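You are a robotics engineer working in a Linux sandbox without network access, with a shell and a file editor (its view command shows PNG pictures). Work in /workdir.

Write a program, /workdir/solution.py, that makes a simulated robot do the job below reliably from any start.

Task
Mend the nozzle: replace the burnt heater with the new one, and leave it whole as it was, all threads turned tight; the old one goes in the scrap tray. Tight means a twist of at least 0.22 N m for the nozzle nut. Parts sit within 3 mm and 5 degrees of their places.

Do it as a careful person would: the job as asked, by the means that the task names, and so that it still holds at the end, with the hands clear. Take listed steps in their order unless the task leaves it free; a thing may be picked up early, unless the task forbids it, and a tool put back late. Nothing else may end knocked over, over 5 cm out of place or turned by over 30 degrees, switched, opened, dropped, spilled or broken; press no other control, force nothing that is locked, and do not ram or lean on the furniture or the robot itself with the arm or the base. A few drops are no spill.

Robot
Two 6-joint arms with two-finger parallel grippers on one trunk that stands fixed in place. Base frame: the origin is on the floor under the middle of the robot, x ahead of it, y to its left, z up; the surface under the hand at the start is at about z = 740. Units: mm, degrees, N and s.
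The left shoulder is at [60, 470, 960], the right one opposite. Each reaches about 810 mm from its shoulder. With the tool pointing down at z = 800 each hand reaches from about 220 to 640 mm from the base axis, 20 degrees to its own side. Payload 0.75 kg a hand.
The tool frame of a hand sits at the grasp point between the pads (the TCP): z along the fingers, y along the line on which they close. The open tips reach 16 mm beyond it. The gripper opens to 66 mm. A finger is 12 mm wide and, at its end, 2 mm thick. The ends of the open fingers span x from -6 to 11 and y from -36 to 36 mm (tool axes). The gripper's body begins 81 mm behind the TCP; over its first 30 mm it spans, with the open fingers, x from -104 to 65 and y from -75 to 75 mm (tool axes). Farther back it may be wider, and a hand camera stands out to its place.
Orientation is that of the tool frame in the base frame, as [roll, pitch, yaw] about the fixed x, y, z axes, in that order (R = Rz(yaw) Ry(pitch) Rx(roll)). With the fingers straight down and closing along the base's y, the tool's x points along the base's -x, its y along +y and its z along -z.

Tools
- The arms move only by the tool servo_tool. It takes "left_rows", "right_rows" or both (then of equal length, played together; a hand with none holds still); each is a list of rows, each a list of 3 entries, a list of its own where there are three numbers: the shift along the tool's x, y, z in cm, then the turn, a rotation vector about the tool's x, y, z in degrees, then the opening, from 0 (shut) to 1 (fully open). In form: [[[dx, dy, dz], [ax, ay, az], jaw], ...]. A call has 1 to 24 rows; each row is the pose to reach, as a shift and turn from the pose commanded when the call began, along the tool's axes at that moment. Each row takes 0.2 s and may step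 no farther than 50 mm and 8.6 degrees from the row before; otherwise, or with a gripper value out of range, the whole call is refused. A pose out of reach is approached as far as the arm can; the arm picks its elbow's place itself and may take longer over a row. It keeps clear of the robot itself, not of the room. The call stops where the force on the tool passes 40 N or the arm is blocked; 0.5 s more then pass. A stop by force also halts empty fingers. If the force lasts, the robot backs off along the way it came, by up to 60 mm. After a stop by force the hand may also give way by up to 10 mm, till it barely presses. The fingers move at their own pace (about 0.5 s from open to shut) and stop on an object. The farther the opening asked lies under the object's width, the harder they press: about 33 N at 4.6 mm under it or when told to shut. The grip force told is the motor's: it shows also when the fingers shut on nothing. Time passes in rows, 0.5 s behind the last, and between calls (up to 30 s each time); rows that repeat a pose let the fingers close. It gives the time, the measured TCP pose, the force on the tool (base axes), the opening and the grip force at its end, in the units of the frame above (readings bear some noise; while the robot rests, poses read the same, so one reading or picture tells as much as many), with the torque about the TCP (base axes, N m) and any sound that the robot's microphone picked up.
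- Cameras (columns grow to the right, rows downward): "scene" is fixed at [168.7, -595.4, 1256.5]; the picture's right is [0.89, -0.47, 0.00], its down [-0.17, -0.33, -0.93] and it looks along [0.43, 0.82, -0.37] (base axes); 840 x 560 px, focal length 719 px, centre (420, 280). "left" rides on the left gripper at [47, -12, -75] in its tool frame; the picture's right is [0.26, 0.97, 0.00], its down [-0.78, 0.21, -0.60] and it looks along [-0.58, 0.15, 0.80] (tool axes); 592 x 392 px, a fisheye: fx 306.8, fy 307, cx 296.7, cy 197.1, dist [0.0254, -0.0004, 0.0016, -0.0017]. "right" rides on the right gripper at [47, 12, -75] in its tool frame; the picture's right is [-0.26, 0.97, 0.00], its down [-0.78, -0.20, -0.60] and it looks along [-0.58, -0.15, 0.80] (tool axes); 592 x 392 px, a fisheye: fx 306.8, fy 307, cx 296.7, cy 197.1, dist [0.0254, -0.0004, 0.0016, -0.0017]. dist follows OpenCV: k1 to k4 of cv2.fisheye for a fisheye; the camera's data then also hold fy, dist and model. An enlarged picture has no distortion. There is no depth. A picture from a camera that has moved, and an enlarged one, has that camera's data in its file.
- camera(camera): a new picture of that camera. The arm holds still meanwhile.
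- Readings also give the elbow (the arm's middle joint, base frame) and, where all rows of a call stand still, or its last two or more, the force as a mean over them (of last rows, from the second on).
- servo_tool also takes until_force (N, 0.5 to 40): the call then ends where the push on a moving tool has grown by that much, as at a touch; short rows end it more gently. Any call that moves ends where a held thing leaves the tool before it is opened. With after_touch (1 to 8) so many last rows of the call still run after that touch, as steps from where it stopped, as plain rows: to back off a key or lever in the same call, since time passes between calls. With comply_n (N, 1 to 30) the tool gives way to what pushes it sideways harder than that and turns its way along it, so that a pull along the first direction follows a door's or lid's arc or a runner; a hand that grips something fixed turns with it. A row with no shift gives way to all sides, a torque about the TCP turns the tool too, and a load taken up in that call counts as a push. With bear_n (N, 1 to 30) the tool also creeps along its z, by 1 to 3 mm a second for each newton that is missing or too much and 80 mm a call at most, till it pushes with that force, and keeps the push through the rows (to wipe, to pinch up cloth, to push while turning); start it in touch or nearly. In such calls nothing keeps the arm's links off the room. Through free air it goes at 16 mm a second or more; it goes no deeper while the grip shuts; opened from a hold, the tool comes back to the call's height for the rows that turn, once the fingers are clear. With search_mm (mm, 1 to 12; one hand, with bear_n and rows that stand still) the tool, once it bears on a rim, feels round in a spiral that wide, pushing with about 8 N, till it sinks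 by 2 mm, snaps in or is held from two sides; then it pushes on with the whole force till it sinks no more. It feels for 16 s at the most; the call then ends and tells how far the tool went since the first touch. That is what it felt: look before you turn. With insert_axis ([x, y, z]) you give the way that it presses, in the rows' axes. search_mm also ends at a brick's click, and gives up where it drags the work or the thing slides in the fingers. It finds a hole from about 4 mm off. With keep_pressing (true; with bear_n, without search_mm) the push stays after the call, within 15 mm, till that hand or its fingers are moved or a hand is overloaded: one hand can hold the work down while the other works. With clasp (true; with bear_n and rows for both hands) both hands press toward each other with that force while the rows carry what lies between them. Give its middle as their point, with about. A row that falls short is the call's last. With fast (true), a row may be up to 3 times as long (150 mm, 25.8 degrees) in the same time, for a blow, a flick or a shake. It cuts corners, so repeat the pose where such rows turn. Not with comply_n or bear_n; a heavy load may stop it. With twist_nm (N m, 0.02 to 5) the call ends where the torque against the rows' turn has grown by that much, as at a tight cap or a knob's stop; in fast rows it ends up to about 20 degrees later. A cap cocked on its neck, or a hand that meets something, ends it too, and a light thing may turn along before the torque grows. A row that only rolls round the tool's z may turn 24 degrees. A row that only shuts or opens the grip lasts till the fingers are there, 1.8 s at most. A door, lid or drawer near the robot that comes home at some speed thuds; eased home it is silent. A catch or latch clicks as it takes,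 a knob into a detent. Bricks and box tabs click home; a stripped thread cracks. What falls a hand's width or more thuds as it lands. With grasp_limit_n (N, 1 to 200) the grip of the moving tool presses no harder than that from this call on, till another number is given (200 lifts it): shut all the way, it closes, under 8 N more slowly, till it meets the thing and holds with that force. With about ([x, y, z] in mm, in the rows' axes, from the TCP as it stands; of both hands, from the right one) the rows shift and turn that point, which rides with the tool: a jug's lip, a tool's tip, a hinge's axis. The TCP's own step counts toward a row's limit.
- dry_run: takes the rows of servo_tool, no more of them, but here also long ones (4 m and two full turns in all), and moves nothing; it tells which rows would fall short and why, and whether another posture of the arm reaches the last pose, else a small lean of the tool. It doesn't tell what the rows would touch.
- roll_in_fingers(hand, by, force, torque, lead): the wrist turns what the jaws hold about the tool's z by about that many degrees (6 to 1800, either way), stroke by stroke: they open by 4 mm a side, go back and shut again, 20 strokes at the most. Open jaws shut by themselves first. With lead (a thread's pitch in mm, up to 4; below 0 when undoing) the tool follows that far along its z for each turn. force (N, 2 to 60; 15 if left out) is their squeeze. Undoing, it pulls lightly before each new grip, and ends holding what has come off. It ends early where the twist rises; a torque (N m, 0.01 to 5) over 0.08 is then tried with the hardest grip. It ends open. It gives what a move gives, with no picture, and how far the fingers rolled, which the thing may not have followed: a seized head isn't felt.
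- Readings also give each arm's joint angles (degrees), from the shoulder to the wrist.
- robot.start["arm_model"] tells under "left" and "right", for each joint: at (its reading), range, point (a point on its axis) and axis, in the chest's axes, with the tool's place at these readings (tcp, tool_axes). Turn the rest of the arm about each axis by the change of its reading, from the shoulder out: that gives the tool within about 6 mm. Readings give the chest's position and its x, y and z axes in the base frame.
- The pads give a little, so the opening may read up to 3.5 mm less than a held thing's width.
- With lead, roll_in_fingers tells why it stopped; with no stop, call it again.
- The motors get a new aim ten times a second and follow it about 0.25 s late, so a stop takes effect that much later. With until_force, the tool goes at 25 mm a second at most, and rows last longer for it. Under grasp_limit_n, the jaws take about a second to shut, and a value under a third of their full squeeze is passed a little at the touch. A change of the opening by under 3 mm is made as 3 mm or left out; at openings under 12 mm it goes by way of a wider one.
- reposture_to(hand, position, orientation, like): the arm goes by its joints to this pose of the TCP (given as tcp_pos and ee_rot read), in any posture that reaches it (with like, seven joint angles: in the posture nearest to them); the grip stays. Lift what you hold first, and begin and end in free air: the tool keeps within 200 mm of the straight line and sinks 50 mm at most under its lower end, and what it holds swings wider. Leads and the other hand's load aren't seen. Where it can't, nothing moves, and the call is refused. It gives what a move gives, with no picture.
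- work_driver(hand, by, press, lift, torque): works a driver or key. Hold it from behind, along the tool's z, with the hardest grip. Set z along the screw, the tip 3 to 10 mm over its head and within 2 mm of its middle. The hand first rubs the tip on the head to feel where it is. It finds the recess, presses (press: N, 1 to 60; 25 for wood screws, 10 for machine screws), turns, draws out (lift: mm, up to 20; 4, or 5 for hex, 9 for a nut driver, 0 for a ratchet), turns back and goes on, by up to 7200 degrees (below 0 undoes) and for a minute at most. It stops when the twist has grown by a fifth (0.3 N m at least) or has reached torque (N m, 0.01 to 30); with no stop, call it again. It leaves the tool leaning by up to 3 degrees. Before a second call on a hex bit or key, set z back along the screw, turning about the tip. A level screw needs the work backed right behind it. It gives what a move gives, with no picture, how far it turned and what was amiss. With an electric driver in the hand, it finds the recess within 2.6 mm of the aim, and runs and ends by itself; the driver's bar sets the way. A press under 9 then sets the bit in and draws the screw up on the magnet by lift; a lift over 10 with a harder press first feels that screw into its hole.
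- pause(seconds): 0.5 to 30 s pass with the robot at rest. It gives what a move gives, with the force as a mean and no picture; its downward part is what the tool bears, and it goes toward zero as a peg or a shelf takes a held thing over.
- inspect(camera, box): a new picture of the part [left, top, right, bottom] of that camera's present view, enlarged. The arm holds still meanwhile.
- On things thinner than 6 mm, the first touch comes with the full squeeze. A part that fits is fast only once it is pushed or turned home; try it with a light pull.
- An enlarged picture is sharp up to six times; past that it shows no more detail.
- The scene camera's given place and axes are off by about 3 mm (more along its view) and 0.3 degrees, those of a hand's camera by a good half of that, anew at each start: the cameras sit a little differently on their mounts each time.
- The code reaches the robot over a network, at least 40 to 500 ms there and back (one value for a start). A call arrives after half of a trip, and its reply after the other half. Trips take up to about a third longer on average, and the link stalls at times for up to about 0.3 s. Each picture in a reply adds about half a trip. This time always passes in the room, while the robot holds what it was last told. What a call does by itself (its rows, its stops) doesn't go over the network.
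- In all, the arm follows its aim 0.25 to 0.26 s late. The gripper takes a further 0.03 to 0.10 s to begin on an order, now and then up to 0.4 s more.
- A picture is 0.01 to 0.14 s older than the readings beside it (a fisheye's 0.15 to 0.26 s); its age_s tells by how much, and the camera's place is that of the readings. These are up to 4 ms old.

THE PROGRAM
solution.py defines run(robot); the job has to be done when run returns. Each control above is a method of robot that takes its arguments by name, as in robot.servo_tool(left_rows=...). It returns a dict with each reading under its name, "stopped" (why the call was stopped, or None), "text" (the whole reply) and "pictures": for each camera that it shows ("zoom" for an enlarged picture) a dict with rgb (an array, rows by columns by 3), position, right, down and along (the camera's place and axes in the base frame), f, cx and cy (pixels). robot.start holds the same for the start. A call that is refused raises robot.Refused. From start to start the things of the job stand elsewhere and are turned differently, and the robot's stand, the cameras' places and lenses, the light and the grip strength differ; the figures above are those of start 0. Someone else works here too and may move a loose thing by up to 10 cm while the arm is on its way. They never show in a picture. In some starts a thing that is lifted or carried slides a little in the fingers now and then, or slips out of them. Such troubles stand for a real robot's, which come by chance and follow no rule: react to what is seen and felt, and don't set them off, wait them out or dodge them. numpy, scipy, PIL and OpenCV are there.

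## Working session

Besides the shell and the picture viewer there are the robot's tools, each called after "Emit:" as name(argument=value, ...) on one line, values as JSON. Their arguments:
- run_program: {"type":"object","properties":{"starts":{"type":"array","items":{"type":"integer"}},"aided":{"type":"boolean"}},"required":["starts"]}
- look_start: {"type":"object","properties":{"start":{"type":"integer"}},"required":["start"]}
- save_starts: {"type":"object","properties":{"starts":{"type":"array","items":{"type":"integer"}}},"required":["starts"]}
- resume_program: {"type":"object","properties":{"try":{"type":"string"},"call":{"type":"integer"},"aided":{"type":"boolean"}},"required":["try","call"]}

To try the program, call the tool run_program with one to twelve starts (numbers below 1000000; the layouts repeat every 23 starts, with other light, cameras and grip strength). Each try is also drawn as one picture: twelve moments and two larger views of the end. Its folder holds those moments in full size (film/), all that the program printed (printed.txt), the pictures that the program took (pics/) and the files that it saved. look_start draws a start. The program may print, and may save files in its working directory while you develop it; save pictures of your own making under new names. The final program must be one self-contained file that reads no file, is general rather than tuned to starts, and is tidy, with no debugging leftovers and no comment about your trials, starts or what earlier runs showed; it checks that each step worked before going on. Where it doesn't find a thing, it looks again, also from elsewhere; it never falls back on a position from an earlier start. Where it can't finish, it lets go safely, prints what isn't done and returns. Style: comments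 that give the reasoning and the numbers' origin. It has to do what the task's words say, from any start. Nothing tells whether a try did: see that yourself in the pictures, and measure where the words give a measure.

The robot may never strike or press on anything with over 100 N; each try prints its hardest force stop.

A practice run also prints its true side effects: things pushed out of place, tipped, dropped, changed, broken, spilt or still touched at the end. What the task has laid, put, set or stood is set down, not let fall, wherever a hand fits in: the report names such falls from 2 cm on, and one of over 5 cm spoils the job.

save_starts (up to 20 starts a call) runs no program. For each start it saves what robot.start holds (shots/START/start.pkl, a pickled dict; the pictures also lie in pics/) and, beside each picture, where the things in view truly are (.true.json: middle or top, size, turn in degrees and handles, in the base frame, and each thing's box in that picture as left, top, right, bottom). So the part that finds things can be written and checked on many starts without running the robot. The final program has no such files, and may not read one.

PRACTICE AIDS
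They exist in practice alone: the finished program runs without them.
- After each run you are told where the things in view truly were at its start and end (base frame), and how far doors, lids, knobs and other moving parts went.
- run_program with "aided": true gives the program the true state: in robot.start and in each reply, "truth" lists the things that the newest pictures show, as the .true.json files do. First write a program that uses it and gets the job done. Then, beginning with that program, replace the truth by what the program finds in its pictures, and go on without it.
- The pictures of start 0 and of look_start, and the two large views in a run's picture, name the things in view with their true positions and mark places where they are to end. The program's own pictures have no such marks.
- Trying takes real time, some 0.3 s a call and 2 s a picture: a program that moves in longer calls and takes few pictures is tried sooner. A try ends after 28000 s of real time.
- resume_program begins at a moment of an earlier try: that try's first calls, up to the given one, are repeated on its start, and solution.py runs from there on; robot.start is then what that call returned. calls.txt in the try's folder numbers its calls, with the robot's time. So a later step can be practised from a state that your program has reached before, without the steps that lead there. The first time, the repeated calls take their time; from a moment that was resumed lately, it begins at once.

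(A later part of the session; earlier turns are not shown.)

Emit:
run_program(starts=[186,191,173,174,175,176,177,179,180,184,185,187], aided=true)

```text
start 186: the program ran to its end; ended at 1228 s after 489 calls; force stops 0; side effects: none; picture: runs/026_start186/film.png
truly, at the start (base frame, mm): insulating ring middle [490.0, -100.0, 787.0], turned -90.0 degrees; new heater middle [553.0, 41.0, 771.0], turned 146.0 degrees; cover tube middle [490.0, -100.0, 825.0], turned -90.0 degrees; copper tip middle [490.0, -100.0, 877.0], turned -90.0 degrees; nozzle nut middle [490.0, -100.0, 872.0], turned -90.0 degrees; scrap top [560.0, -340.0, 744.0], turned -90.0 degrees; scrap tray middle [560.0, -340.0, 757.0], turned -90.0 degrees; geared core middle [360.0, 280.0, 780.0], turned -81.0 degrees
truly, at the end (base frame, mm): insulating ring middle [490.0, -100.0, 787.0], turned -90.0 degrees; new heater middle [490.0, -100.0, 823.0], turned -174.0 degrees; cover tube middle [491.0, -101.0, 825.0], turned -84.0 degrees; copper tip middle [490.0, -100.0, 877.0], turned -91.0 degrees; nozzle nut middle [490.0, -100.0, 872.0], turned -110.0 degrees; burnt heater middle [565.0, -338.0, 775.0], turned -119.0 degrees; scrap top [560.0, -340.0, 744.0], turned -90.0 degrees; geared core middle [360.0, 280.0, 780.0], turned -81.0 degrees
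Trying again, since injected.
Trying again, since injected.
Done: the heater is replaced and the nut is tight.

start 191: the program ran to its end; ended at 1915 s after 714 calls; force stops 0; side effects: none; picture: runs/026_start191/film.png
truly, at the start (base frame, mm): insulating ring middle [490.0, -150.0, 787.0], turned -90.0 degrees; new heater middle [529.0, 98.0, 771.0], turned 47.0 degrees; cover tube middle [490.0, -150.0, 825.0], turned -90.0 degrees; copper tip middle [490.0, -150.0, 877.0], turned -90.0 degrees; nozzle nut middle [490.0, -150.0, 872.0], turned -90.0 degrees; scrap top [560.0, -390.0, 744.0], turned -90.0 degrees; geared core middle [360.0, 230.0, 780.0], turned -81.0 degrees; scrap tray middle [560.0, -390.0, 757.0], turned -90.0 degrees; tip holder middle [570.0, 220.0, 751.0], turned -90.0 degrees
truly, at the end (base frame, mm): insulating ring middle [490.0, -150.0, 787.0], turned -90.0 degrees; cover tube middle [491.0, -150.0, 825.0], turned -49.0 degrees; copper tip middle [490.0, -150.0, 877.0], turned -90.0 degrees; nozzle nut middle [490.0, -150.0, 872.0], turned -113.0 degrees; burnt heater middle [563.0, -390.0, 775.0], turned -125.0 degrees; scrap top [561.0, -390.0, 744.0], turned -90.0 degrees; geared core middle [360.0, 230.0, 780.0], turned -81.0 degrees
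Trying again, since injected.
Trying again, since injected.
Trying again, since the right arm did not get there (stopped in row 5 (right hand): the held thing left the tool; the commanded pose is now the measured one).
Trying again, since injected.
Done: the heater is replaced and the nut is tight.

start 173: the program ran to its end; ended at 1246 s after 500 calls; force stops 0; side effects: none; picture: runs/026_start173/film.png
truly, at the start (base frame, mm): insulating ring middle [490.0, 200.0, 787.0], turned -90.0 degrees; new heater middle [588.0, 108.0, 771.0], turned -102.0 degrees; cover tube middle [490.0, 200.0, 825.0], turned -90.0 degrees; copper tip middle [490.0, 200.0, 877.0], turned -90.0 degrees; nozzle nut middle [490.0, 200.0, 872.0], turned -90.0 degrees; scrap top [560.0, -40.0, 744.0], turned -90.0 degrees; scrap tray middle [560.0, -40.0, 757.0], turned -90.0 degrees; geared core middle [360.0, 580.0, 780.0], turned -81.0 degrees
truly, at the end (base frame, mm): insulating ring middle [490.0, 200.0, 787.0], turned -90.0 degrees; new heater middle [490.0, 200.0, 823.0], turned 13.0 degrees; cover tube middle [491.0, 200.0, 825.0], turned -90.0 degrees; copper tip middle [490.0, 200.0, 877.0], turned -111.0 degrees; nozzle nut middle [490.0, 200.0, 872.0], turned 142.0 degrees; burnt heater middle [562.0, -12.0, 775.0], turned -27.0 degrees; scrap top [561.0, -41.0, 744.0], turned -90.0 degrees
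Trying again, since injected.
Trying again, since injected.
Trying again, since the left arm did not get there (stopped in row 9 (left hand): the held thing left the tool; the commanded pose is now the measured one).
Trying again, since injected.
Done: the heater is replaced and the nut is tight.

start 174: the program ran to its end; ended at 1242 s after 529 calls; force stops 0; side effects: none; picture: runs/026_start174/film.png
truly, at the start (base frame, mm): insulating ring middle [490.0, 100.0, 787.0], turned -90.0 degrees; new heater middle [638.0, 84.0, 771.0], turned 33.0 degrees; cover tube middle [490.0, 100.0, 825.0], turned -90.0 degrees; copper tip middle [490.0, 100.0, 877.0], turned -90.0 degrees; nozzle nut middle [490.0, 100.0, 872.0], turned -90.0 degrees; scrap top [560.0, -140.0, 744.0], turned -90.0 degrees; scrap tray middle [560.0, -140.0, 757.0], turned -90.0 degrees; geared core middle [360.0, 480.0, 780.0], turned -81.0 degrees
truly, at the end (base frame, mm): insulating ring middle [490.0, 100.0, 787.0], turned -90.0 degrees; new heater middle [490.0, 100.0, 823.0], turned 121.0 degrees; cover tube middle [491.0, 99.0, 825.0], turned -87.0 degrees; copper tip middle [490.0, 100.0, 877.0], turned -94.0 degrees; nozzle nut middle [490.0, 100.0, 872.0], turned -101.0 degrees; burnt heater middle [563.0, -138.0, 775.0], turned -4.0 degrees; scrap top [561.0, -139.0, 744.0], turned -90.0 degrees; geared core middle [360.0, 480.0, 780.0], turned -81.0 degrees
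Trying again, since injected.
Trying again, since injected.
Trying again, since the right arm did not get there (stopped in row 7 (right hand): the held thing left the tool; the commanded pose is now the measured one).
Trying again, since injected.
solution.py:978: RuntimeWarning: overflow encountered in multiply
  self.gaps = self.step * cv2.distanceTransform((self.bare | ~self.seen).astype(np.uint8), cv2.DIST_L2, 5)
Done: the heater is replaced and the nut is tight.

start 175: the program ran to its end; ended at 1446 s after 560 calls; force stops 0; side effects: none; picture: runs/026_start175/film.png
truly, at the start (base frame, mm): insulating ring middle [490.0, 100.0, 787.0], turned -90.0 degrees; new heater middle [322.0, 102.0, 771.0], turned -42.0 degrees; cover tube middle [490.0, 100.0, 825.0], turned -90.0 degrees; copper tip middle [490.0, 100.0, 877.0], turned -90.0 degrees; nozzle nut middle [490.0, 100.0, 872.0], turned -90.0 degrees; scrap top [560.0, -140.0, 744.0], turned -90.0 degrees; scrap tray middle [560.0, -140.0, 757.0], turned -90.0 degrees
truly, at the end (base frame, mm): insulating ring middle [490.0, 100.0, 787.0], turned -93.0 degrees; cover tube middle [490.0, 99.0, 825.0], turned -172.0 degrees; copper tip middle [490.0, 100.0, 877.0], turned -94.0 degrees; nozzle nut middle [490.0, 100.0, 872.0], turned -156.0 degrees; burnt heater middle [545.0, -138.0, 775.0], turned -129.0 degrees; geared core middle [360.0, 480.0, 780.0], turned -81.0 degrees
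Trying again, since injected.
Trying again, since injected.
Trying again, since the cover tube is not where it was.
Trying again, since the cover tube is not where it was.
Trying again, since injected.
Done: the heater is replaced and the nut is tight.

start 176: the program ran to its end; ended at 1722 s after 708 calls; force stops 0; side effects: none; picture: runs/026_start176/film.png
truly, at the start (base frame, mm): insulating ring middle [490.0, 100.0, 787.0], turned -90.0 degrees; new heater middle [392.0, 104.0, 771.0], turned 141.0 degrees; cover tube middle [490.0, 100.0, 825.0], turned -90.0 degrees; copper tip middle [490.0, 100.0, 877.0], turned -90.0 degrees; nozzle nut middle [490.0, 100.0, 872.0], turned -90.0 degrees; scrap top [560.0, -140.0, 744.0], turned -90.0 degrees; scrap tray middle [560.0, -140.0, 757.0], turned -90.0 degrees
truly, at the end (base frame, mm): insulating ring middle [490.0, 100.0, 787.0], turned -89.0 degrees; new heater middle [490.0, 100.0, 823.0], turned -177.0 degrees; cover tube middle [490.0, 99.0, 825.0], turned -146.0 degrees; copper tip middle [490.0, 100.0, 877.0], turned -90.0 degrees; nozzle nut middle [490.0, 100.0, 872.0], turned -102.0 degrees; burnt heater middle [560.0, -140.0, 775.0], turned -130.0 degrees; scrap top [561.0, -140.0, 744.0], turned -90.0 degrees; geared core middle [360.0, 480.0, 780.0], turned -81.0 degrees
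Trying again, since injected.
Trying again, since injected.
Trying again, since injected.
Trying again, since injected.
Done: the heater is replaced and the nut is tight.

start 177: the program ran to its end; ended at 1117 s after 421 calls; force stops 0; side effects: none; picture: runs/026_start177/film.png
truly, at the start (base frame, mm): insulating ring middle [490.0, 200.0, 787.0], turned -90.0 degrees; new heater middle [575.0, 250.0, 771.0], turned -12.0 degrees; cover tube middle [490.0, 200.0, 825.0], turned -90.0 degrees; copper tip middle [490.0, 200.0, 877.0], turned -90.0 degrees; nozzle nut middle [490.0, 200.0, 872.0], turned -90.0 degrees; scrap top [560.0, -40.0, 744.0], turned -90.0 degrees; scrap tray middle [560.0, -40.0, 757.0], turned -90.0 degrees; geared core middle [360.0, 580.0, 780.0], turned -81.0 degrees
truly, at the end (base frame, mm): insulating ring middle [490.0, 200.0, 787.0], turned -90.0 degrees; new heater middle [490.0, 200.0, 823.0], turned 12.0 degrees; cover tube middle [491.0, 200.0, 825.0], turned 114.0 degrees; copper tip middle [490.0, 200.0, 877.0], turned -92.0 degrees; nozzle nut middle [490.0, 200.0, 872.0], turned -128.0 degrees; burnt heater middle [544.0, -8.0, 775.0], turned -86.0 degrees; scrap top [560.0, -40.0, 744.0], turned -90.0 degrees
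Trying again, since injected.
Trying again, since injected.
Done: the heater is replaced and the nut is tight.

start 179: the program ran to its end; ended at 644 s after 264 calls; force stops 0; side effects: hn nut is still touched; picture: runs/026_start179/film.png
truly, at the start (base frame, mm): insulating ring middle [490.0, 200.0, 787.0], turned -90.0 degrees; new heater middle [602.0, 165.0, 771.0], turned 176.0 degrees; cover tube middle [490.0, 200.0, 825.0], turned -90.0 degrees; copper tip middle [490.0, 200.0, 877.0], turned -90.0 degrees; nozzle nut middle [490.0, 200.0, 872.0], turned -90.0 degrees; scrap top [560.0, -40.0, 744.0], turned -90.0 degrees; scrap tray middle [560.0, -40.0, 757.0], turned -90.0 degrees
truly, at the end (base frame, mm): insulating ring middle [490.0, 200.0, 787.0], turned -90.0 degrees; new heater middle [602.0, 165.0, 771.0], turned 176.0 degrees; cover tube middle [490.0, 200.0, 825.0], turned -90.0 degrees; copper tip middle [490.0, 200.0, 877.0], turned -92.0 degrees; nozzle nut middle [180.0, 416.0, 757.0], turned 20.0 degrees; scrap top [560.0, -40.0, 744.0], turned -90.0 degrees
Trying again, since injected.
Stopped, since the nozzle nut was not found. Not done: take the nut off; take the cover off; put the burnt heater in the tray; fit the new heater; fit the cover; put the nut on; tighten the nut.

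start 180: the program ran to its end; ended at 959 s after 387 calls; force stops 0; side effects: none; picture: runs/026_start180/film.png
truly, at the start (base frame, mm): insulating ring middle [490.0, 200.0, 787.0], turned -90.0 degrees; new heater middle [587.0, 114.0, 771.0], turned 99.0 degrees; cover tube middle [490.0, 200.0, 825.0], turned -90.0 degrees; copper tip middle [490.0, 200.0, 877.0], turned -90.0 degrees; nozzle nut middle [490.0, 200.0, 872.0], turned -90.0 degrees; scrap top [560.0, -40.0, 744.0], turned -90.0 degrees; geared core middle [360.0, 580.0, 780.0], turned -81.0 degrees; scrap tray middle [560.0, -40.0, 757.0], turned -90.0 degrees; tip holder middle [570.0, 570.0, 751.0], turned -90.0 degrees
truly, at the end (base frame, mm): insulating ring middle [490.0, 200.0, 787.0], turned -90.0 degrees; new heater middle [490.0, 200.0, 823.0], turned 104.0 degrees; cover tube middle [490.0, 200.0, 825.0], turned -77.0 degrees; copper tip middle [490.0, 200.0, 877.0], turned -90.0 degrees; nozzle nut middle [490.0, 200.0, 872.0], turned -22.0 degrees; burnt heater middle [565.0, -8.0, 775.0], turned -133.0 degrees; scrap top [560.0, -40.0, 744.0], turned -90.0 degrees
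Trying again, since the left arm did not get there (stopped in row 16 (left hand): the held thing left the tool; the commanded pose is now the measured one).
Done: the heater is replaced and the nut is tight.

start 184: the program ran to its end; ended at 745 s after 300 calls; force stops 0; side effects: none; picture: runs/026_start184/film.png
truly, at the start (base frame, mm): insulating ring middle [490.0, 200.0, 787.0], turned -90.0 degrees; new heater middle [617.0, 241.0, 771.0], turned 145.0 degrees; cover tube middle [490.0, 200.0, 825.0], turned -90.0 degrees; copper tip middle [490.0, 200.0, 877.0], turned -90.0 degrees; nozzle nut middle [490.0, 200.0, 872.0], turned -90.0 degrees; scrap top [560.0, -40.0, 744.0], turned -90.0 degrees; scrap tray middle [560.0, -40.0, 757.0], turned -90.0 degrees
truly, at the end (base frame, mm): insulating ring middle [490.0, 200.0, 787.0], turned -90.0 degrees; new heater middle [490.0, 200.0, 823.0], turned 122.0 degrees; cover tube middle [491.0, 200.0, 825.0], turned -88.0 degrees; copper tip middle [490.0, 200.0, 877.0], turned -93.0 degrees; nozzle nut middle [490.0, 200.0, 872.0], turned -122.0 degrees; burnt heater middle [547.0, -10.0, 775.0], turned -117.0 degrees; scrap top [560.0, -40.0, 744.0], turned -90.0 degrees
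Trying again, since injected.
Done: the heater is replaced and the nut is tight.

start 185: the program ran to its end; ended at 1459 s after 502 calls; force stops 0; side effects: none; picture: runs/026_start185/film.png
truly, at the start (base frame, mm): insulating ring middle [490.0, 100.0, 787.0], turned -90.0 degrees; new heater middle [613.0, 209.0, 771.0], turned 55.0 degrees; cover tube middle [490.0, 100.0, 825.0], turned -90.0 degrees; copper tip middle [490.0, 100.0, 877.0], turned -90.0 degrees; nozzle nut middle [490.0, 100.0, 872.0], turned -90.0 degrees; scrap top [560.0, -140.0, 744.0], turned -90.0 degrees; scrap tray middle [560.0, -140.0, 757.0], turned -90.0 degrees; geared core middle [360.0, 480.0, 780.0], turned -81.0 degrees
truly, at the end (base frame, mm): insulating ring middle [490.0, 100.0, 787.0], turned -90.0 degrees; cover tube middle [491.0, 100.0, 825.0], turned -86.0 degrees; copper tip middle [490.0, 101.0, 877.0], turned -89.0 degrees; nozzle nut middle [490.0, 100.0, 872.0], turned -101.0 degrees; burnt heater middle [563.0, -142.0, 775.0], turned -173.0 degrees; scrap top [560.0, -140.0, 744.0], turned -90.0 degrees; geared core middle [360.0, 480.0, 780.0], turned -81.0 degrees
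Trying again, since injected.
Trying again, since the right arm did not get there (stopped in row 5 (right hand): the held thing left the tool; the commanded pose is now the measured one).
Trying again, since injected.
Done: the heater is replaced and the nut is tight.

start 187: the program ran to its end; ended at 1092 s after 391 calls; force stops 0; side effects: none; picture: runs/026_start187/film.png
truly, at the start (base frame, mm): insulating ring middle [490.0, 100.0, 787.0], turned -90.0 degrees; new heater middle [639.0, 149.0, 771.0], turned 95.0 degrees; cover tube middle [490.0, 100.0, 825.0], turned -90.0 degrees; copper tip middle [490.0, 100.0, 877.0], turned -90.0 degrees; nozzle nut middle [490.0, 100.0, 872.0], turned -90.0 degrees; scrap top [560.0, -140.0, 744.0], turned -90.0 degrees; scrap tray middle [560.0, -140.0, 757.0], turned -90.0 degrees; geared core middle [360.0, 480.0, 780.0], turned -81.0 degrees
truly, at the end (base frame, mm): insulating ring middle [490.0, 100.0, 787.0], turned -90.0 degrees; cover tube middle [491.0, 100.0, 825.0], turned -96.0 degrees; copper tip middle [490.0, 100.0, 877.0], turned -90.0 degrees; nozzle nut middle [490.0, 100.0, 872.0], turned -115.0 degrees; burnt heater middle [562.0, -135.0, 775.0], turned -129.0 degrees; scrap top [560.0, -140.0, 744.0], turned -90.0 degrees; geared core middle [360.0, 480.0, 780.0], turned -81.0 degrees
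Trying again, since injected.
Trying again, since injected.
Trying again, since the nozzle nut has slid to the fingers' ends.
Done: the heater is replaced and the nut is tight.
```

```bash
cd /workdir; ls; cat dev/build.sh; wc -l src/*.py; cat src/a_geometry.py
```

```text
__pycache__
dev
pics
runs
shots
solution.py
src
start0
#!/bin/bash
cd /workdir
if [ "$1" = final ]; then cat src/[a-z]_*.py | sed '/^\s*note(/d' > solution.py
else { cat src/[a-z]_*.py; echo; echo; sed '/^def loadpic/,$d' dev/dbg.py; cat dev/hooks.py; } > solution.py; fi
python3 -m py_compile solution.py && wc -l solution.py
  303 src/a_geometry.py
  333 src/b_vision.py
  279 src/c_arm.py
  365 src/d_job.py
  525 src/e_steps.py
 1805 total
"""Replace the burnt heater of the hot-runner nozzle.

The nozzle is a stack on a bolted post: ring, heater, cover tube, copper tip, nut.
The tip's collar (17 mm) is slimmer than the thread (20 mm) that heater and cover must
pass anyway, so the tip stays in its seat.  The order is: nut off, cover off, old heater
to the tray, new heater on, cover on, nut on and tight.

The arms are soft and read some millimetres and degrees wrong, while the fits leave about
1 mm.  So every part is measured by fitting its known outline to a picture, the bolted
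base serves as the yardstick for the arm, and the joints' friction is offset in each move.

Units: mm, N, N m; angles in degrees unless a name says otherwise.
"""
import collections
import contextlib
import copy
import functools
import itertools

import cv2
import numpy as np
from scipy.spatial import KDTree
from scipy.spatial.transform import Rotation

TABLE = 740.0  # height of the work top, from the robot's description
MIDDLE = np.array([500, 0, TABLE])  # of what the arms can reach
X, Y, Z = np.eye(3)


class Trouble(Exception):
    """A step did not work; the text says what was seen or felt."""


class Missing(Trouble):
    """No camera shows a thing from anywhere, so that trying again is of no use."""


class Stuck(Trouble):
    """A part does not come off the post at a light pull."""


@contextlib.contextmanager
def another_try():
    """Tell of a trouble and go on to the next round of the loop that this stands in."""
    try:
        yield
    except Missing:
        raise
    except Trouble as trouble:
        print(f"Trying again, since {trouble}.")
        note("TROUBLE", trouble)


# ---------------------------------------------------------------- poses

def turn(axis, degrees):
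    """Rotation matrix about a unit axis."""
    return Rotation.from_rotvec(np.radians(degrees) * np.asarray(axis, float)).as_matrix()


def rotvec(matrix):
    """Rotation vector of a matrix, in degrees."""
    return Rotation.from_matrix(matrix).as_rotvec(degrees=True)


def swing(a, b):
    """The smallest rotation that takes unit vector a to unit vector b."""
    normal = np.cross(a, b)
    size = np.linalg.norm(normal)
    if size < 1e-9:
        return np.eye(3) if a @ b > 0 else turn(X, 180)
    return turn(normal / size, np.degrees(np.arctan2(size, a @ b)))


def bearing(vector):
    """Direction of a vector seen from above."""
    return np.degrees(np.arctan2(vector[1], vector[0]))


def angle_between(a, b):
    return np.degrees(np.arccos(np.clip(a @ b, -1, 1)))


class Pose:
    """A rigid frame: origin p, axes in the columns of R."""

    def __init__(self, p, R=None):
        self.p = np.array(p, float)
        self.R = np.eye(3) if R is None else np.array(R, float)

    def __matmul__(self, other):
        return Pose(self(other.p), self.R @ other.R)

    def __call__(self, points):
        return np.asarray(points, float) @ self.R.T + self.p

    def inverse(self):
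        return Pose(-self.R.T @ self.p, self.R.T)

    def shifted(self, step):
        return Pose(self.p + step, self.R)

    def turned(self, rotation, about):
        return Pose(about + rotation @ (self.p - about), rotation @ self.R)

    def towards(self, other, share):
        step = Rotation.from_rotvec(share * rotvec(other.R @ self.R.T), degrees=True)
        return Pose(self.p + share * (other.p - self.p), step.as_matrix() @ self.R)

    @property
    def axis(self):
        return self.R[:, 2]


# ---------------------------------------------------------------- shapes

class Solid:
    """An upright cylinder (half = radius) or box (half = two half widths) on a shape's axis.

    trust weighs its edges in a fit; colour names the test that its surface should pass.
    """

    def __init__(self, half, low, high, trust=1.0, colour=None):
        self.round = np.isscalar(half)
        self.half = np.array([half, half] if self.round else half, float)
        self.low, self.high, self.trust, self.colour = low, high, trust, colour

    def hides(self, points, eye):
        """Which of the points have this solid between themselves and the eye."""
        skin = 0.15  # points on the solid's own surface must stay visible
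        way = eye - points
        way = np.where(np.abs(way) < 1e-9, 1e-9, way)
        first = (np.r_[-self.half, self.low] + skin - points) / way
        last = (np.r_[self.half, self.high] - skin - points) / way
        enter = np.maximum(np.minimum(first, last).max(1), 0)
        leave = np.minimum(np.maximum(first, last).min(1), 1)
        if self.round:
            a = (way[:, :2] ** 2).sum(1)
            b = (points[:, :2] * way[:, :2]).sum(1)
            c = (points[:, :2] ** 2).sum(1) - (self.half[0] - skin) ** 2
            root = np.sqrt(np.maximum(b * b - a * c, 0))
            enter, leave = np.maximum(enter, (-b - root) / a), np.minimum(leave, (root - b) / a)
        return enter < leave

    def distance(self, points):
        """Distance of points from the solid, negative inside."""
        if self.round:
            sides = [np.hypot(points[:, 0], points[:, 1]) - self.half[0]]
        else:
            sides = list((np.abs(points[:, :2]) - self.half).T)
        gaps = np.array(sides + [np.maximum(self.low - points[:, 2], points[:, 2] - self.high)])
        return np.linalg.norm(np.maximum(gaps, 0), axis=0) + np.minimum(gaps.max(0), 0)

    def hull(self, margin=0.0):
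        """Points round the lower rim, then round the upper one, that span the solid."""
        rim = circle_points(1, 0, 0.4)[0][:, :2] if self.round else [(1, 1), (-1, 1), (-1, -1), (1, -1)]
        return np.array([[*(self.half + margin) * xy, z]
                         for z in (self.low - margin, self.high + margin) for xy in rim])

    def edges(self, eye, step):
        """Rims and side outlines as seen from the eye: a list of (points, tangents)."""
        if not self.round:
            c = self.hull()
            return [line_points(c[k + i], c[k + (i + 1) % 4], step) for k in (0, 4) for i in range(4)]
        radius, away = self.half[0], np.hypot(eye[0], eye[1])
        found = [circle_points(radius, z, step) for z in (self.low, self.high)]
        if away > 1.02 * radius:
            for side in (1, -1):
                foot = radius * turn(Z, bearing(eye) + side * np.degrees(np.arccos(radius / away))) @ X
                found.append(line_points(foot + self.low * Z, foot + self.high * Z, step))
        return found

    def surface(self, eye):
        """Some points on the faces that are turned to the eye."""
        if self.round and abs(eye[2]) > 6 * (np.hypot(eye[0], eye[1]) - self.half[0]):  # seen end on
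            return circle_points(self.half[0] - 1.5, self.high if eye[2] > 0 else self.low, 8)[0]
        if self.round:
            return np.array([self.half[0] * turn(Z, bearing(eye) + a) @ X + z * Z for a in (-45, 0, 45)
                             for z in np.linspace(self.low, self.high, 6)[1:-1]])
        return np.array([[i * self.half[0], j * self.half[1], self.high]
                         for i in (-0.8, 0, 0.8) for j in (-0.8, -0.4, 0, 0.4, 0.8)])


def line_points(a, b, step):
    length = np.linalg.norm(b - a)
    count = max(1, int(length / step))
    return a + np.outer((np.arange(count) + 0.5) / count, b - a), np.tile((b - a) / length, (count, 1))


def circle_points(radius, z, step):
    a = np.linspace(0, 2 * np.pi, max(12, int(2 * np.pi * radius / step)), endpoint=False)
    return (np.c_[radius * np.cos(a), radius * np.sin(a), np.full(len(a), z)],
            np.c_[-np.sin(a), np.cos(a), np.zeros(len(a))])


class Shape:
    """Solids on one axis, origin at the foot; rims are further circular edges as (radius, z).

    mouth is the radius of the opening in the top, through which rims in the bore can be seen.
    """

    def __init__(self, name, solids, rims=(), mouth=0.0):
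        self.name, self.solids, self.rims, self.mouth = name, solids, rims, mouth
        self.radius = max(s.half.max() for s in solids)
        self.height = max([s.high for s in solids] + [z for _, z in rims])
        self.round = all(s.round for s in solids)

    def hides(self, points, eye):
        return np.any([s.hides(points, eye) for s in self.solids], axis=0)

    def outline(self, eye, step):
        """Visible edge points with their tangents and weights; all in the shape's frame."""
        pieces = [(p, t, s.trust) for s in self.solids for p, t in s.edges(eye, step)]
        pieces += [(*circle_points(radius, z, step), 1.0) for radius, z in self.rims]
        points = np.concatenate([p for p, _, _ in pieces])
        tangents = np.concatenate([t for _, t, _ in pieces])
        weights = np.concatenate([np.full(len(p), w) for p, _, w in pieces])
        seen = ~self.hides(points, eye)
        if eye[2] > self.height:
            at_top = points + (eye - points) * (self.height - points[:, 2:]) / (eye[2] - points[:, 2:])
            seen |= np.hypot(at_top[:, 0], at_top[:, 1]) < self.mouth
        return points[seen], tangents[seen], weights[seen]

    def swatches(self, eye):
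        """(colour, visible surface points) for each solid with a telling colour."""
        patches = [(s.colour, s.surface(eye)) for s in self.solids if s.colour]
        return [(colour, points[~self.hides(points, eye)]) for colour, points in patches]


class Tray(Shape):
    """Its long straight edges let a fit slide, so it is also asked that the red ends at each wall."""

    def swatches(self, eye):
        box, outside = self.solids[0], []
        for out, along in ((X, Y), (-X, Y), (Y, X), (-Y, X)):
            wall = box.half @ np.abs(out[:2])
            height = box.low if eye @ out > wall else box.high  # where the sight line passes clear of the wall
            outside.append(("not red", (wall + 10) * out + np.outer(range(-40, 41, 20), along) + height * Z))
        return super().swatches(eye) + outside


# Sizes are those at which the edges show in enlarged pictures, chamfers and windings included.
HEATER_RIMS = [(12.3, 62), (11.3, 61), (12.3, 0)]
NEW_HEATER = Shape("new heater", [Solid(15.15, 0.5, 62, colour="brass")], HEATER_RIMS, 12.3)
OLD_HEATER = Shape("burnt heater", [Solid(15.15, 0.5, 62, colour="dark")], HEATER_RIMS, 12.3)
COVER = Shape("cover tube", [Solid(19.1, 0.3, 67, colour="steel")], [(11.2, 67), (19.1, 63.7), (16.1, 0), (17.1, 0)])
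NUT = Shape("nozzle nut", [Solid(17.05, 0.3, 24.85, colour="dark")], [(5.8, 25), (17.1, 22), (10.25, 0), (11.5, 0)])
HEATERS = (NEW_HEATER, OLD_HEATER)  # both ends of a heater are alike
TRAY = Tray("scrap tray", [Solid((60, 80), 0, 35, colour="red")])
TRAY_FLOOR = 4.0

# Heights on the nozzle, above the table.
RING_TOP, POST_TOP, THREAD_TOP, COLLAR_TOP, TIP_TOP = 52.0, 117.0, 131.5, 140.0, 155.0
NUT_SEAT = RING_TOP + COVER.height
PITCH, THREAD_TURNS = 1.5, 4.0
NUT_FREE = NUT_SEAT + PITCH * THREAD_TURNS
# Plate, block, neck, ring, post, thread and the tip's collar and cone.  The ring has some play
# and the thread shows many edges, so they count for less in a fit.
BASE = [Solid((44.65, 69.7), 0.5, 11.5, colour="dark"), Solid((29.5, 33.9), 11.5, 29.5, 0.5), Solid(25, 29.5, 42, 0.5),
        Solid(22.1, 42, RING_TOP, 0.3), Solid(11, RING_TOP, POST_TOP - 1.5),
        Solid(9.8, POST_TOP - 1.5, THREAD_TOP, 0.3), Solid(8.5, THREAD_TOP, COLLAR_TOP - 0.3),
        Solid(5, COLLAR_TOP - 0.3, 144, 0.2), Solid(2.5, 144, TIP_TOP - 2, 0.0)]


def nozzle_shape(stack, coloured=False):
    """The nozzle with the given parts on it; stack maps each part to the height of its foot.

    Without their colours it still fits when another part has come on top.
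    """
    parts = [Solid(s.radius, z, z + s.height, 1.0 if s is NUT else 0.2, s.solids[0].colour if coloured else None)
             for s, z in stack.items()]
    return Shape("nozzle", BASE + parts)


class Body:
    """A shape at a pose in the room."""

    def __init__(self, shape, pose):
        self.shape, self.pose = shape, pose

    @property
    def middle(self):
        return self.pose(Z * self.shape.height / 2)

    def shifted(self, step):
        return Body(self.shape, self.pose.shifted(step))

    def turned(self, rotation):
        return Body(self.shape, self.pose.turned(rotation, self.middle))

    def flipped(self):
        return self.turned(turn(self.pose.R @ X, 180))

    def distance(self, points):
        local = self.pose.inverse()(points)
        return np.min([s.distance(local) for s in self.shape.solids], axis=0)

    def hulls(self, margin=0.0):
        return [self.pose(s.hull(margin)) for s in self.shape.solids]

    def points(self):
        return np.concatenate(self.hulls())
```

```bash
cd /workdir; cat src/b_vision.py
```

```text
# ---------------------------------------------------------------- pictures

class Camera:
    """Place and lens of the camera that took a picture."""

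    def __init__(self, picture):
        u, _, vt = np.linalg.svd(np.array([picture[k] for k in ("right", "down", "along")], float).T)
        self.pose = Pose(picture["position"], u @ vt)
        self.size = np.array(np.shape(picture["rgb"])[1::-1])
        self.focal = np.array([picture["f"], picture.get("fy", picture["f"])], float)
        self.centre = np.array([picture["cx"], picture["cy"]], float) - 0.5
        self.fisheye = picture.get("dist") if picture.get("model") == "fisheye" else None

    def moved(self, motion):
        other = copy.copy(self)
        other.pose = motion @ self.pose
        return other

    def project(self, points):
        local = (np.asarray(points, float) - self.pose.p) @ self.pose.R
        flat, depth = local[..., :2], local[..., 2:]
        if self.fisheye is None:
            return self.centre + self.focal * flat / np.maximum(depth, 1.0)
        off = np.maximum(np.linalg.norm(flat, axis=-1, keepdims=True), 1e-9)
        theta = np.minimum(np.arctan2(off, depth), 1.5)
        bent = theta * (1 + sum(k * theta ** (2 * i + 2) for i, k in enumerate(self.fisheye)))
        return self.centre + self.focal * flat * bent / off

    def directions(self, points, tangents):
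        """Unit vectors in the picture along edges that run through these points."""
        along = self.project(points + 0.1 * tangents) - self.project(points)
        return along / (np.linalg.norm(along, axis=-1, keepdims=True) + 1e-12)

    def scale(self, point):
        """Pixels for one millimetre at this point."""
        return self.focal[0] / np.linalg.norm(point - self.pose.p)

    def box(self, points, margin):
        """The part of the frame that holds these points and `margin` mm around them."""
        pixels, margin = self.project(points), margin * self.scale(points.mean(0))
        low = np.clip(pixels.min(0) - margin, 0, self.size - 40)
        high = np.clip(pixels.max(0) + margin, low + 40, self.size)
        return [int(v) for v in (*low, *high)]


class View(Camera):
    """A picture with its camera."""

    def __init__(self, picture):
        super().__init__(picture)
        self.rgb = np.ascontiguousarray(np.asarray(picture["rgb"])[..., :3])
        # Logarithms make an edge equally strong in bright and dim light.
        self.log = cv2.GaussianBlur(np.log(self.rgb.astype(np.float32) + 20), (0, 0), 0.8)
        self.blind = np.zeros(self.rgb.shape[:2], np.uint8)
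        self.cache = {}

    def masked(self, hulls):
        """The same view, blind wherever one of these convex clouds of points stands."""
        other = copy.copy(self)
        other.blind = self.blind.copy()
        for points in hulls:
            points = points[(points - self.pose.p) @ self.pose.axis > 5]
            if len(points) > 2:
                pixels = np.clip(self.project(points), -20000, 20000).astype(np.int32)
                cv2.fillConvexPoly(other.blind, cv2.convexHull(pixels), 1)
        return other

    def pick(self, image, pixels, shrink=1):
        """Values of an image at pixels; the image may be smaller than the picture."""
        at = ((pixels + 0.5) / shrink).astype(int)
        return image[np.clip(at[..., 1], 0, image.shape[0] - 1), np.clip(at[..., 0], 0, image.shape[1] - 1)]

    def frames(self, pixels):
        return ((pixels > 2) & (pixels < self.size - 3)).all(-1)

    def shows(self, pixels):
        return self.frames(pixels) & (self.pick(self.blind, pixels) == 0)

    def edge_maps(self, shrink):
        """Edge strength (0 to 1) for eight edge directions, in a shrunk copy of the picture."""
        if shrink not in self.cache:
            small = cv2.resize(self.log, None, fx=1 / shrink, fy=1 / shrink, interpolation=cv2.INTER_AREA)
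            gx, gy = cv2.Sobel(small, cv2.CV_32F, 1, 0) / 8, cv2.Sobel(small, cv2.CV_32F, 0, 1) / 8
            maps = []
            for a in np.arange(8) * np.pi / 8:
                across = np.linalg.norm(gy * np.cos(a) - gx * np.sin(a), axis=2)
                along = np.linalg.norm(gx * np.cos(a) + gy * np.sin(a), axis=2)
                edge = np.maximum(across - along - 0.005, 0)
                maps.append(cv2.GaussianBlur(edge / (edge + 0.04), (0, 0), 0.6))
            self.cache[shrink] = np.array(maps)
        return self.cache[shrink]

    def table_colour(self):
        """The grey-blue in which this picture shows the work top in front of the robot."""
        pixels = self.project(np.array([450, 0, TABLE]) + grid(240, 2, X, 3 * Y))
        colours = self.pick(self.rgb, pixels[self.shows(pixels)]).astype(float)
        colours = colours[(colours.min(1) > 55) & (colours[:, 0] < 1.12 * colours[:, 2])]
        return np.median(colours, axis=0) if len(colours) > 50 else np.array([115, 127, 135])

    def colour_map(self, colour):
        """Where the picture has the named colour.  Dividing by the table's colour takes out light and cast."""
        if colour not in self.cache:
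            smooth = cv2.GaussianBlur(self.rgb.astype(np.float32), (0, 0), 1.0)
            r, g, b = ((smooth + 4) / (self.table_colour() + 4)).transpose(2, 0, 1)
            light = (r + g + b) / 3
            # The tray shows 3.5 to 5 times as much red as green, and steel that mirrors it about half of that.
            # Steel is up to 1.35 times as light as the table, the leaflet's paper 1.5 times and more.
            red = (r > 2.6 * g) & (r > 2.6 * b)
            tests = {"red": red,
                     "not red": ~red,
                     "brass": (r > 1.35 * b) & (g > 1.15 * b) & (g > 0.6 * r) & (b < 1.1),
                     "dark": (light < 0.6) & (r < 2.6 * g),
                     "steel": (light > 0.3) & (light < 1.45) & ((r < 1.4 * b) | (r < 2.6 * g) & (g < 1.15 * b)),
                     "table": (light > 0.55) & (light < 1.35) & (r < 1.2 * b) & (r > 0.8 * b)}
            self.cache[colour] = tests[colour].astype(np.float32)
        return self.cache[colour]

    def cluttered(self, pixels, strength=0.35):
        """Which pixels show an edge of this strength, or another colour than the table's."""
        edge = self.pick(self.edge_maps(2).max(0), pixels, 2) > strength
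        return edge | (self.pick(self.colour_map("table"), pixels) == 0)

    def is_bare(self, spot, radius):
        offsets = grid(radius, 3)
        pixels = self.project(spot + offsets[np.linalg.norm(offsets, axis=1) < radius])
        return self.shows(pixels).all() and not self.cluttered(pixels).any()

    def table_round(self, body):
        """The share of a body's surroundings that has the colour of the table or the tray."""
        ring = self.masked(body.hulls(20)).blind > self.masked(body.hulls(6)).blind
        return (self.colour_map("table") + self.colour_map("red"))[ring].sum() / max(ring.sum(), 1)

    def patches(self, shape):
        """Up to ten places on the table that stand out from their surroundings by a shape's size and colour."""
        step = 4
        places = MIDDLE + shape.height / 2 * Z + grid(700, step)
        pixels, side = self.project(places), round(np.sqrt(len(places)))
        hits = self.shows(pixels) * self.cluttered(pixels) * self.pick(self.colour_map(shape.solids[0].colour), pixels)
        hits = hits.reshape(side, side)
        middle, round_about = (cv2.GaussianBlur(hits, (0, 0), k * shape.radius / step) for k in (1, 4))
        reachable = (places[:, 0] > 170) & (places[:, 0] < 760)
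        sharp = np.linalg.norm(places - self.pose.p, axis=1) < 2.2 * self.focal[0]  # a pixel spans under 2.2 mm
        score, found = (middle - round_about).ravel() * reachable * sharp, []
        while len(found) < 10 and score.max() > 0.12:
            found.append(places[score.argmax()])
            score[np.linalg.norm(places - found[-1], axis=1) < 3.5 * shape.radius] = 0
        return found

    def profiles(self, pixels, across, reach):
        """Edge strength on a line across each outline point, from -reach to reach pixels."""
        along = np.c_[-across[:, 1], across[:, 0]]
        strips = (pixels[:, None, None] + np.arange(-reach - 1, reach + 2)[:, None, None] * across[:, None, None]
                  + np.array([-2, 0, 2])[:, None] * along[:, None, None])
        flat = strips.reshape(len(pixels), -1, 2).astype(np.float32)
        values = cv2.remap(self.log, flat[..., 0], flat[..., 1], cv2.INTER_LINEAR,
                           borderMode=cv2.BORDER_REPLICATE).reshape(strips.shape[:3] + (3,)).mean(2)
        return np.linalg.norm(values[:, 2:] - values[:, :-2], axis=2) / 2


def rate_colour(view, body, offsets):
    """For each offset of a body, how far its surface has the right colours (1: fully)."""
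    rating = np.ones(len(offsets))
    for colour, patch in body.shape.swatches(body.pose.inverse()(view.pose.p)):
        pixels = view.project(body.pose(patch) + offsets[:, None])
        seen = view.shows(pixels)
        hits = (view.pick(view.colour_map(colour), pixels) * seen).sum(1)
        # Glare and shade spoil some points, so six in ten earn full marks.
        rating *= 0.25 + 0.75 * np.minimum((hits + 0.5) / (0.6 * seen.sum(1) + 0.6), 1)
    return rating


def rate_edges(view, body, offsets, spacing):
    """For each offset of a body, how far edges lie within about `spacing` mm of its outline."""
    points, tangents, weights = body.shape.outline(body.pose.inverse()(view.pose.p), max(2.5, body.shape.radius / 12))
    points, weights = body.pose(points), np.sqrt(weights)
    along = view.directions(points, tangents @ body.pose.R.T)
    direction = np.round(np.arctan2(along[:, 1], along[:, 0]) / np.pi * 8).astype(int) % 8
    shrink = int(np.clip(round(0.55 * spacing * view.scale(body.middle)), 1, 12))
    pixels = view.project(points + offsets[:, None])
    seen, strength = view.shows(pixels) * weights, np.zeros(pixels.shape[:2])
    for k, edges in enumerate(view.edge_maps(shrink)):
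        strength[:, direction == k] = view.pick(edges, pixels[:, direction == k], shrink)
    # A body of which less than half shows can't earn full marks.
    return (strength * seen).sum(1) / np.maximum(seen.sum(1), 0.5 * weights.sum())


def grid(reach, spacing, first=X, second=Y):
    """Offsets on a square grid in the plane of two directions."""
    steps = spacing * np.arange(-np.ceil(reach / spacing), np.ceil(reach / spacing) + 1)
    return (steps[:, None, None] * first + steps[:, None] * second).reshape(-1, 3)


def shortlist(view, bodies, offsets, spacing, keep):
    """Try each body at all offsets; the best placings of the best few, and as many runners-up.

    At this coarse scale a shadow's edge or a streak of light can outdo the true outline.
    """
    winners, runners_up = [], []
    for body in bodies:
        colour = rate_colour(view, body, offsets)
        if colour.max() > 0.3:
            likely = colour >= min(0.6, colour.max())
            rating = colour[likely] * rate_edges(view, body, offsets[likely], spacing)
            best = np.argsort(-rating)[:150]
            places = offsets[likely][best]
            beaten = np.tril(np.linalg.norm(places[:, None] - places, axis=2) < 1.5 * spacing, -1).any(1)
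            peaks = [(rating[best[k]], body.shifted(places[k])) for k in np.flatnonzero(~beaten)[:4]]
            winners += peaks[:1]
            runners_up += peaks[1:]
    return [body for found in (winners, runners_up) for _, body in sorted(found, key=lambda peak: -peak[0])[:keep]]


def sweep(view, bodies, reach, spacing, keep=4):
    """Slide bodies up to `reach` mm over the table; the best placings.

    The area is cut into tiles so small that one outline serves for a whole tile.
    """
    middle = bodies[0].middle
    tile = min(max(0.12 * np.linalg.norm(middle - view.pose.p), 8 * spacing), 2 * reach)
    tiles = [step for step in grid(reach - tile / 2, tile)
             if view.frames(view.project(middle + step + grid(tile / 2, tile / 4))).any()]
    return shortlist(view, [body.shifted(step) for step in tiles for body in bodies],
                     grid(tile / 2, spacing), spacing, keep)


def slopes(view, points, across, pivot):
    """Pixels by which points move across their edges for a shift (mm) and a turn (radians) about the pivot."""
    pixels = view.project(points)
    shift = np.stack([((view.project(points + 0.01 * e) - pixels) * across).sum(1) / 0.01 for e in (X, Y, Z)], 1)
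    return np.c_[shift, np.cross(points - pivot, shift)]


def nudged(body, step):
    return body.turned(Rotation.from_rotvec(step[3:]).as_matrix()).shifted(step[:3])


def holding(body, stiffness):
    """What holds a pose in a fit.  No edge tells a round part's spin, so that is locked."""
    spin = np.r_[0, 0, 0, body.pose.axis] * body.shape.round
    return np.diag(stiffness) + 1e8 * np.outer(spin, spin)


def visible_outline(view, body):
    """The outline that shows: its points, their unit normals in the picture, weights, and shares of the whole.

    Rims that are seen edge on crowd together in the picture; their shares are less by as much.
    """
    pose, scale = body.pose, view.scale(body.middle)
    points, tangents, weights = body.shape.outline(pose.inverse()(view.pose.p), max(0.8, 3 / scale))
    pixels = view.project(pose(points))
    seen = view.shows(pixels) & (weights > 0)
    shares = weights / KDTree(pixels).query_ball_point(pixels, max(1.5 * scale, 4), return_length=True)
    along = view.directions(pose(points[seen]), tangents[seen] @ pose.R.T)
    return points[seen], np.c_[along[:, 1], -along[:, 0]], weights[seen], shares[seen] / shares.sum()


def refine(view, start, slack, stiffness, needed):
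    """Fit a body that is within `slack` mm of its place to the picture's edges.

    stiffness holds the pose where the edges don't settle it.  Returns the fitted body and its
    support: the share of its outline that lies on edges, less for wrong colours, and less if not
    the needed share of it is in view, since a bit of outline would fit any edge.
    """
    body, scale = start, view.scale(start.middle)
    for blur in np.geomspace(max(slack * scale, 2.0), max(0.22 * scale, 1.0), 5 if slack > 1 else 3):
        points, across, weights, shares = visible_outline(view, body)
        if len(points) < 15:
            return start, 0.0
        pixels, reach = view.project(body.pose(points)), int(3 * blur) + 2
        profile = view.profiles(pixels, across, reach)
        a, b, c = profile[:, :-2], profile[:, 1:-1], profile[:, 2:]
        peak = (b > a) & (b >= c) & (b > 0.012)
        where = np.arange(1 - reach, reach) + np.where(peak, (a - c) / np.minimum(a - 2 * b + c, -1e-9) / 2, 0)
        strength = np.where(peak, b / (b + 0.04), 0)
        for _ in range(6):
            world = body.pose(points)
            gaps = where - ((view.project(world) - pixels) * across).sum(1)[:, None]
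            pull = strength * np.exp(-0.5 * (gaps / blur) ** 2)
            gap, match = gaps[np.arange(len(gaps)), pull.argmax(1)], pull.max(1)
            slope, weight = slopes(view, world, across, body.middle), match * weights / blur ** 2
            drift = np.r_[body.middle - start.middle, np.radians(rotvec(body.pose.R @ start.pose.R.T))]
            normal = slope.T @ (slope * weight[:, None]) + holding(body, stiffness)
            body = nudged(body, np.linalg.solve(normal, slope.T @ (weight * gap) - stiffness * drift))
    support = np.average(match, weights=shares) * min(1.0, shares.sum() / needed) ** 2
    return body, support * rate_colour(view, body, np.zeros((1, 3)))[0]


def rate_ends(view, body):
    """Support for what tells a part's ends apart: the opening, unless it is seen edge on, and the cover's groove.

    The nut's groove tells nothing, since its knurl ends in a like line near the other end.
    """
    def rate(rims):
        solids = [Solid(shape.radius, solid.low, solid.high, 0.0) for solid in shape.solids]
        return refine(view, Body(Shape("rims", solids, rims), body.pose), 0.6, np.repeat([30, 1e5], 3), 0.01)[1]

    shape, sight = body.shape, view.pose.p - body.middle
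    facing = np.interp(abs(sight @ body.pose.axis) / np.linalg.norm(sight), [0.15, 0.5], [0, 1])
    groove = rate([rim for rim in shape.rims if rim[0] >= shape.radius]) if shape is COVER else 0
    return groove + facing * rate([rim for rim in shape.rims if rim[0] < shape.radius])


def hops(view, body, stiffness):
    """Poses some way off in the least certain directions, each with the millimetres by which its outline has moved."""
    points, across, weights, _ = visible_outline(view, body)
    lever = np.repeat([1, body.shape.height / 2], 3)  # makes turns comparable with shifts
    slope = slopes(view, body.pose(points), across, body.middle) / max(0.45 * view.scale(body.middle), 1.5)
    normal = slope.T @ (slope * weights[:, None]) / weights.sum() + holding(body, stiffness)
    values, vectors = np.linalg.eigh(normal / np.outer(lever, lever))
    steps = (vectors / np.sqrt(values)).T[:6 - body.shape.round] / lever
    return [(nudged(body, size * step), 0.45 * abs(size)) for step in steps for size in (0.6, -0.6, 2, -2, 5, -5)]


def best_fit(view, guesses, slack, leeway, needed=0.3):
    """Refine several guesses; the winner and its support.

    leeway is (mm, degrees) that the pose may be off, each one number or three for the room's axes.
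    Windings, grooves and chamfers give edges side by side, so the winner hops to get off a wrong one.
    """
    stiffness = 1 / np.r_[np.broadcast_to(leeway[0], 3), np.radians(np.broadcast_to(leeway[1], 3))] ** 2
    best, support, starts = None, 0.0, [(guess, slack) for guess in guesses]
    for _ in range(5):
        body, rating = max((refine(view, *start, stiffness, needed) for start in starts),
                           key=lambda fit: fit[1], default=(None, 0.0))
        if rating < support + 0.01:
            break
        best, support = body, rating
        if support < 0.2:  # nothing like it
            break
        starts = [(hop, max(0.6, 0.66 * moved)) for hop, moved in hops(view, best, stiffness)]
    return best, support
```

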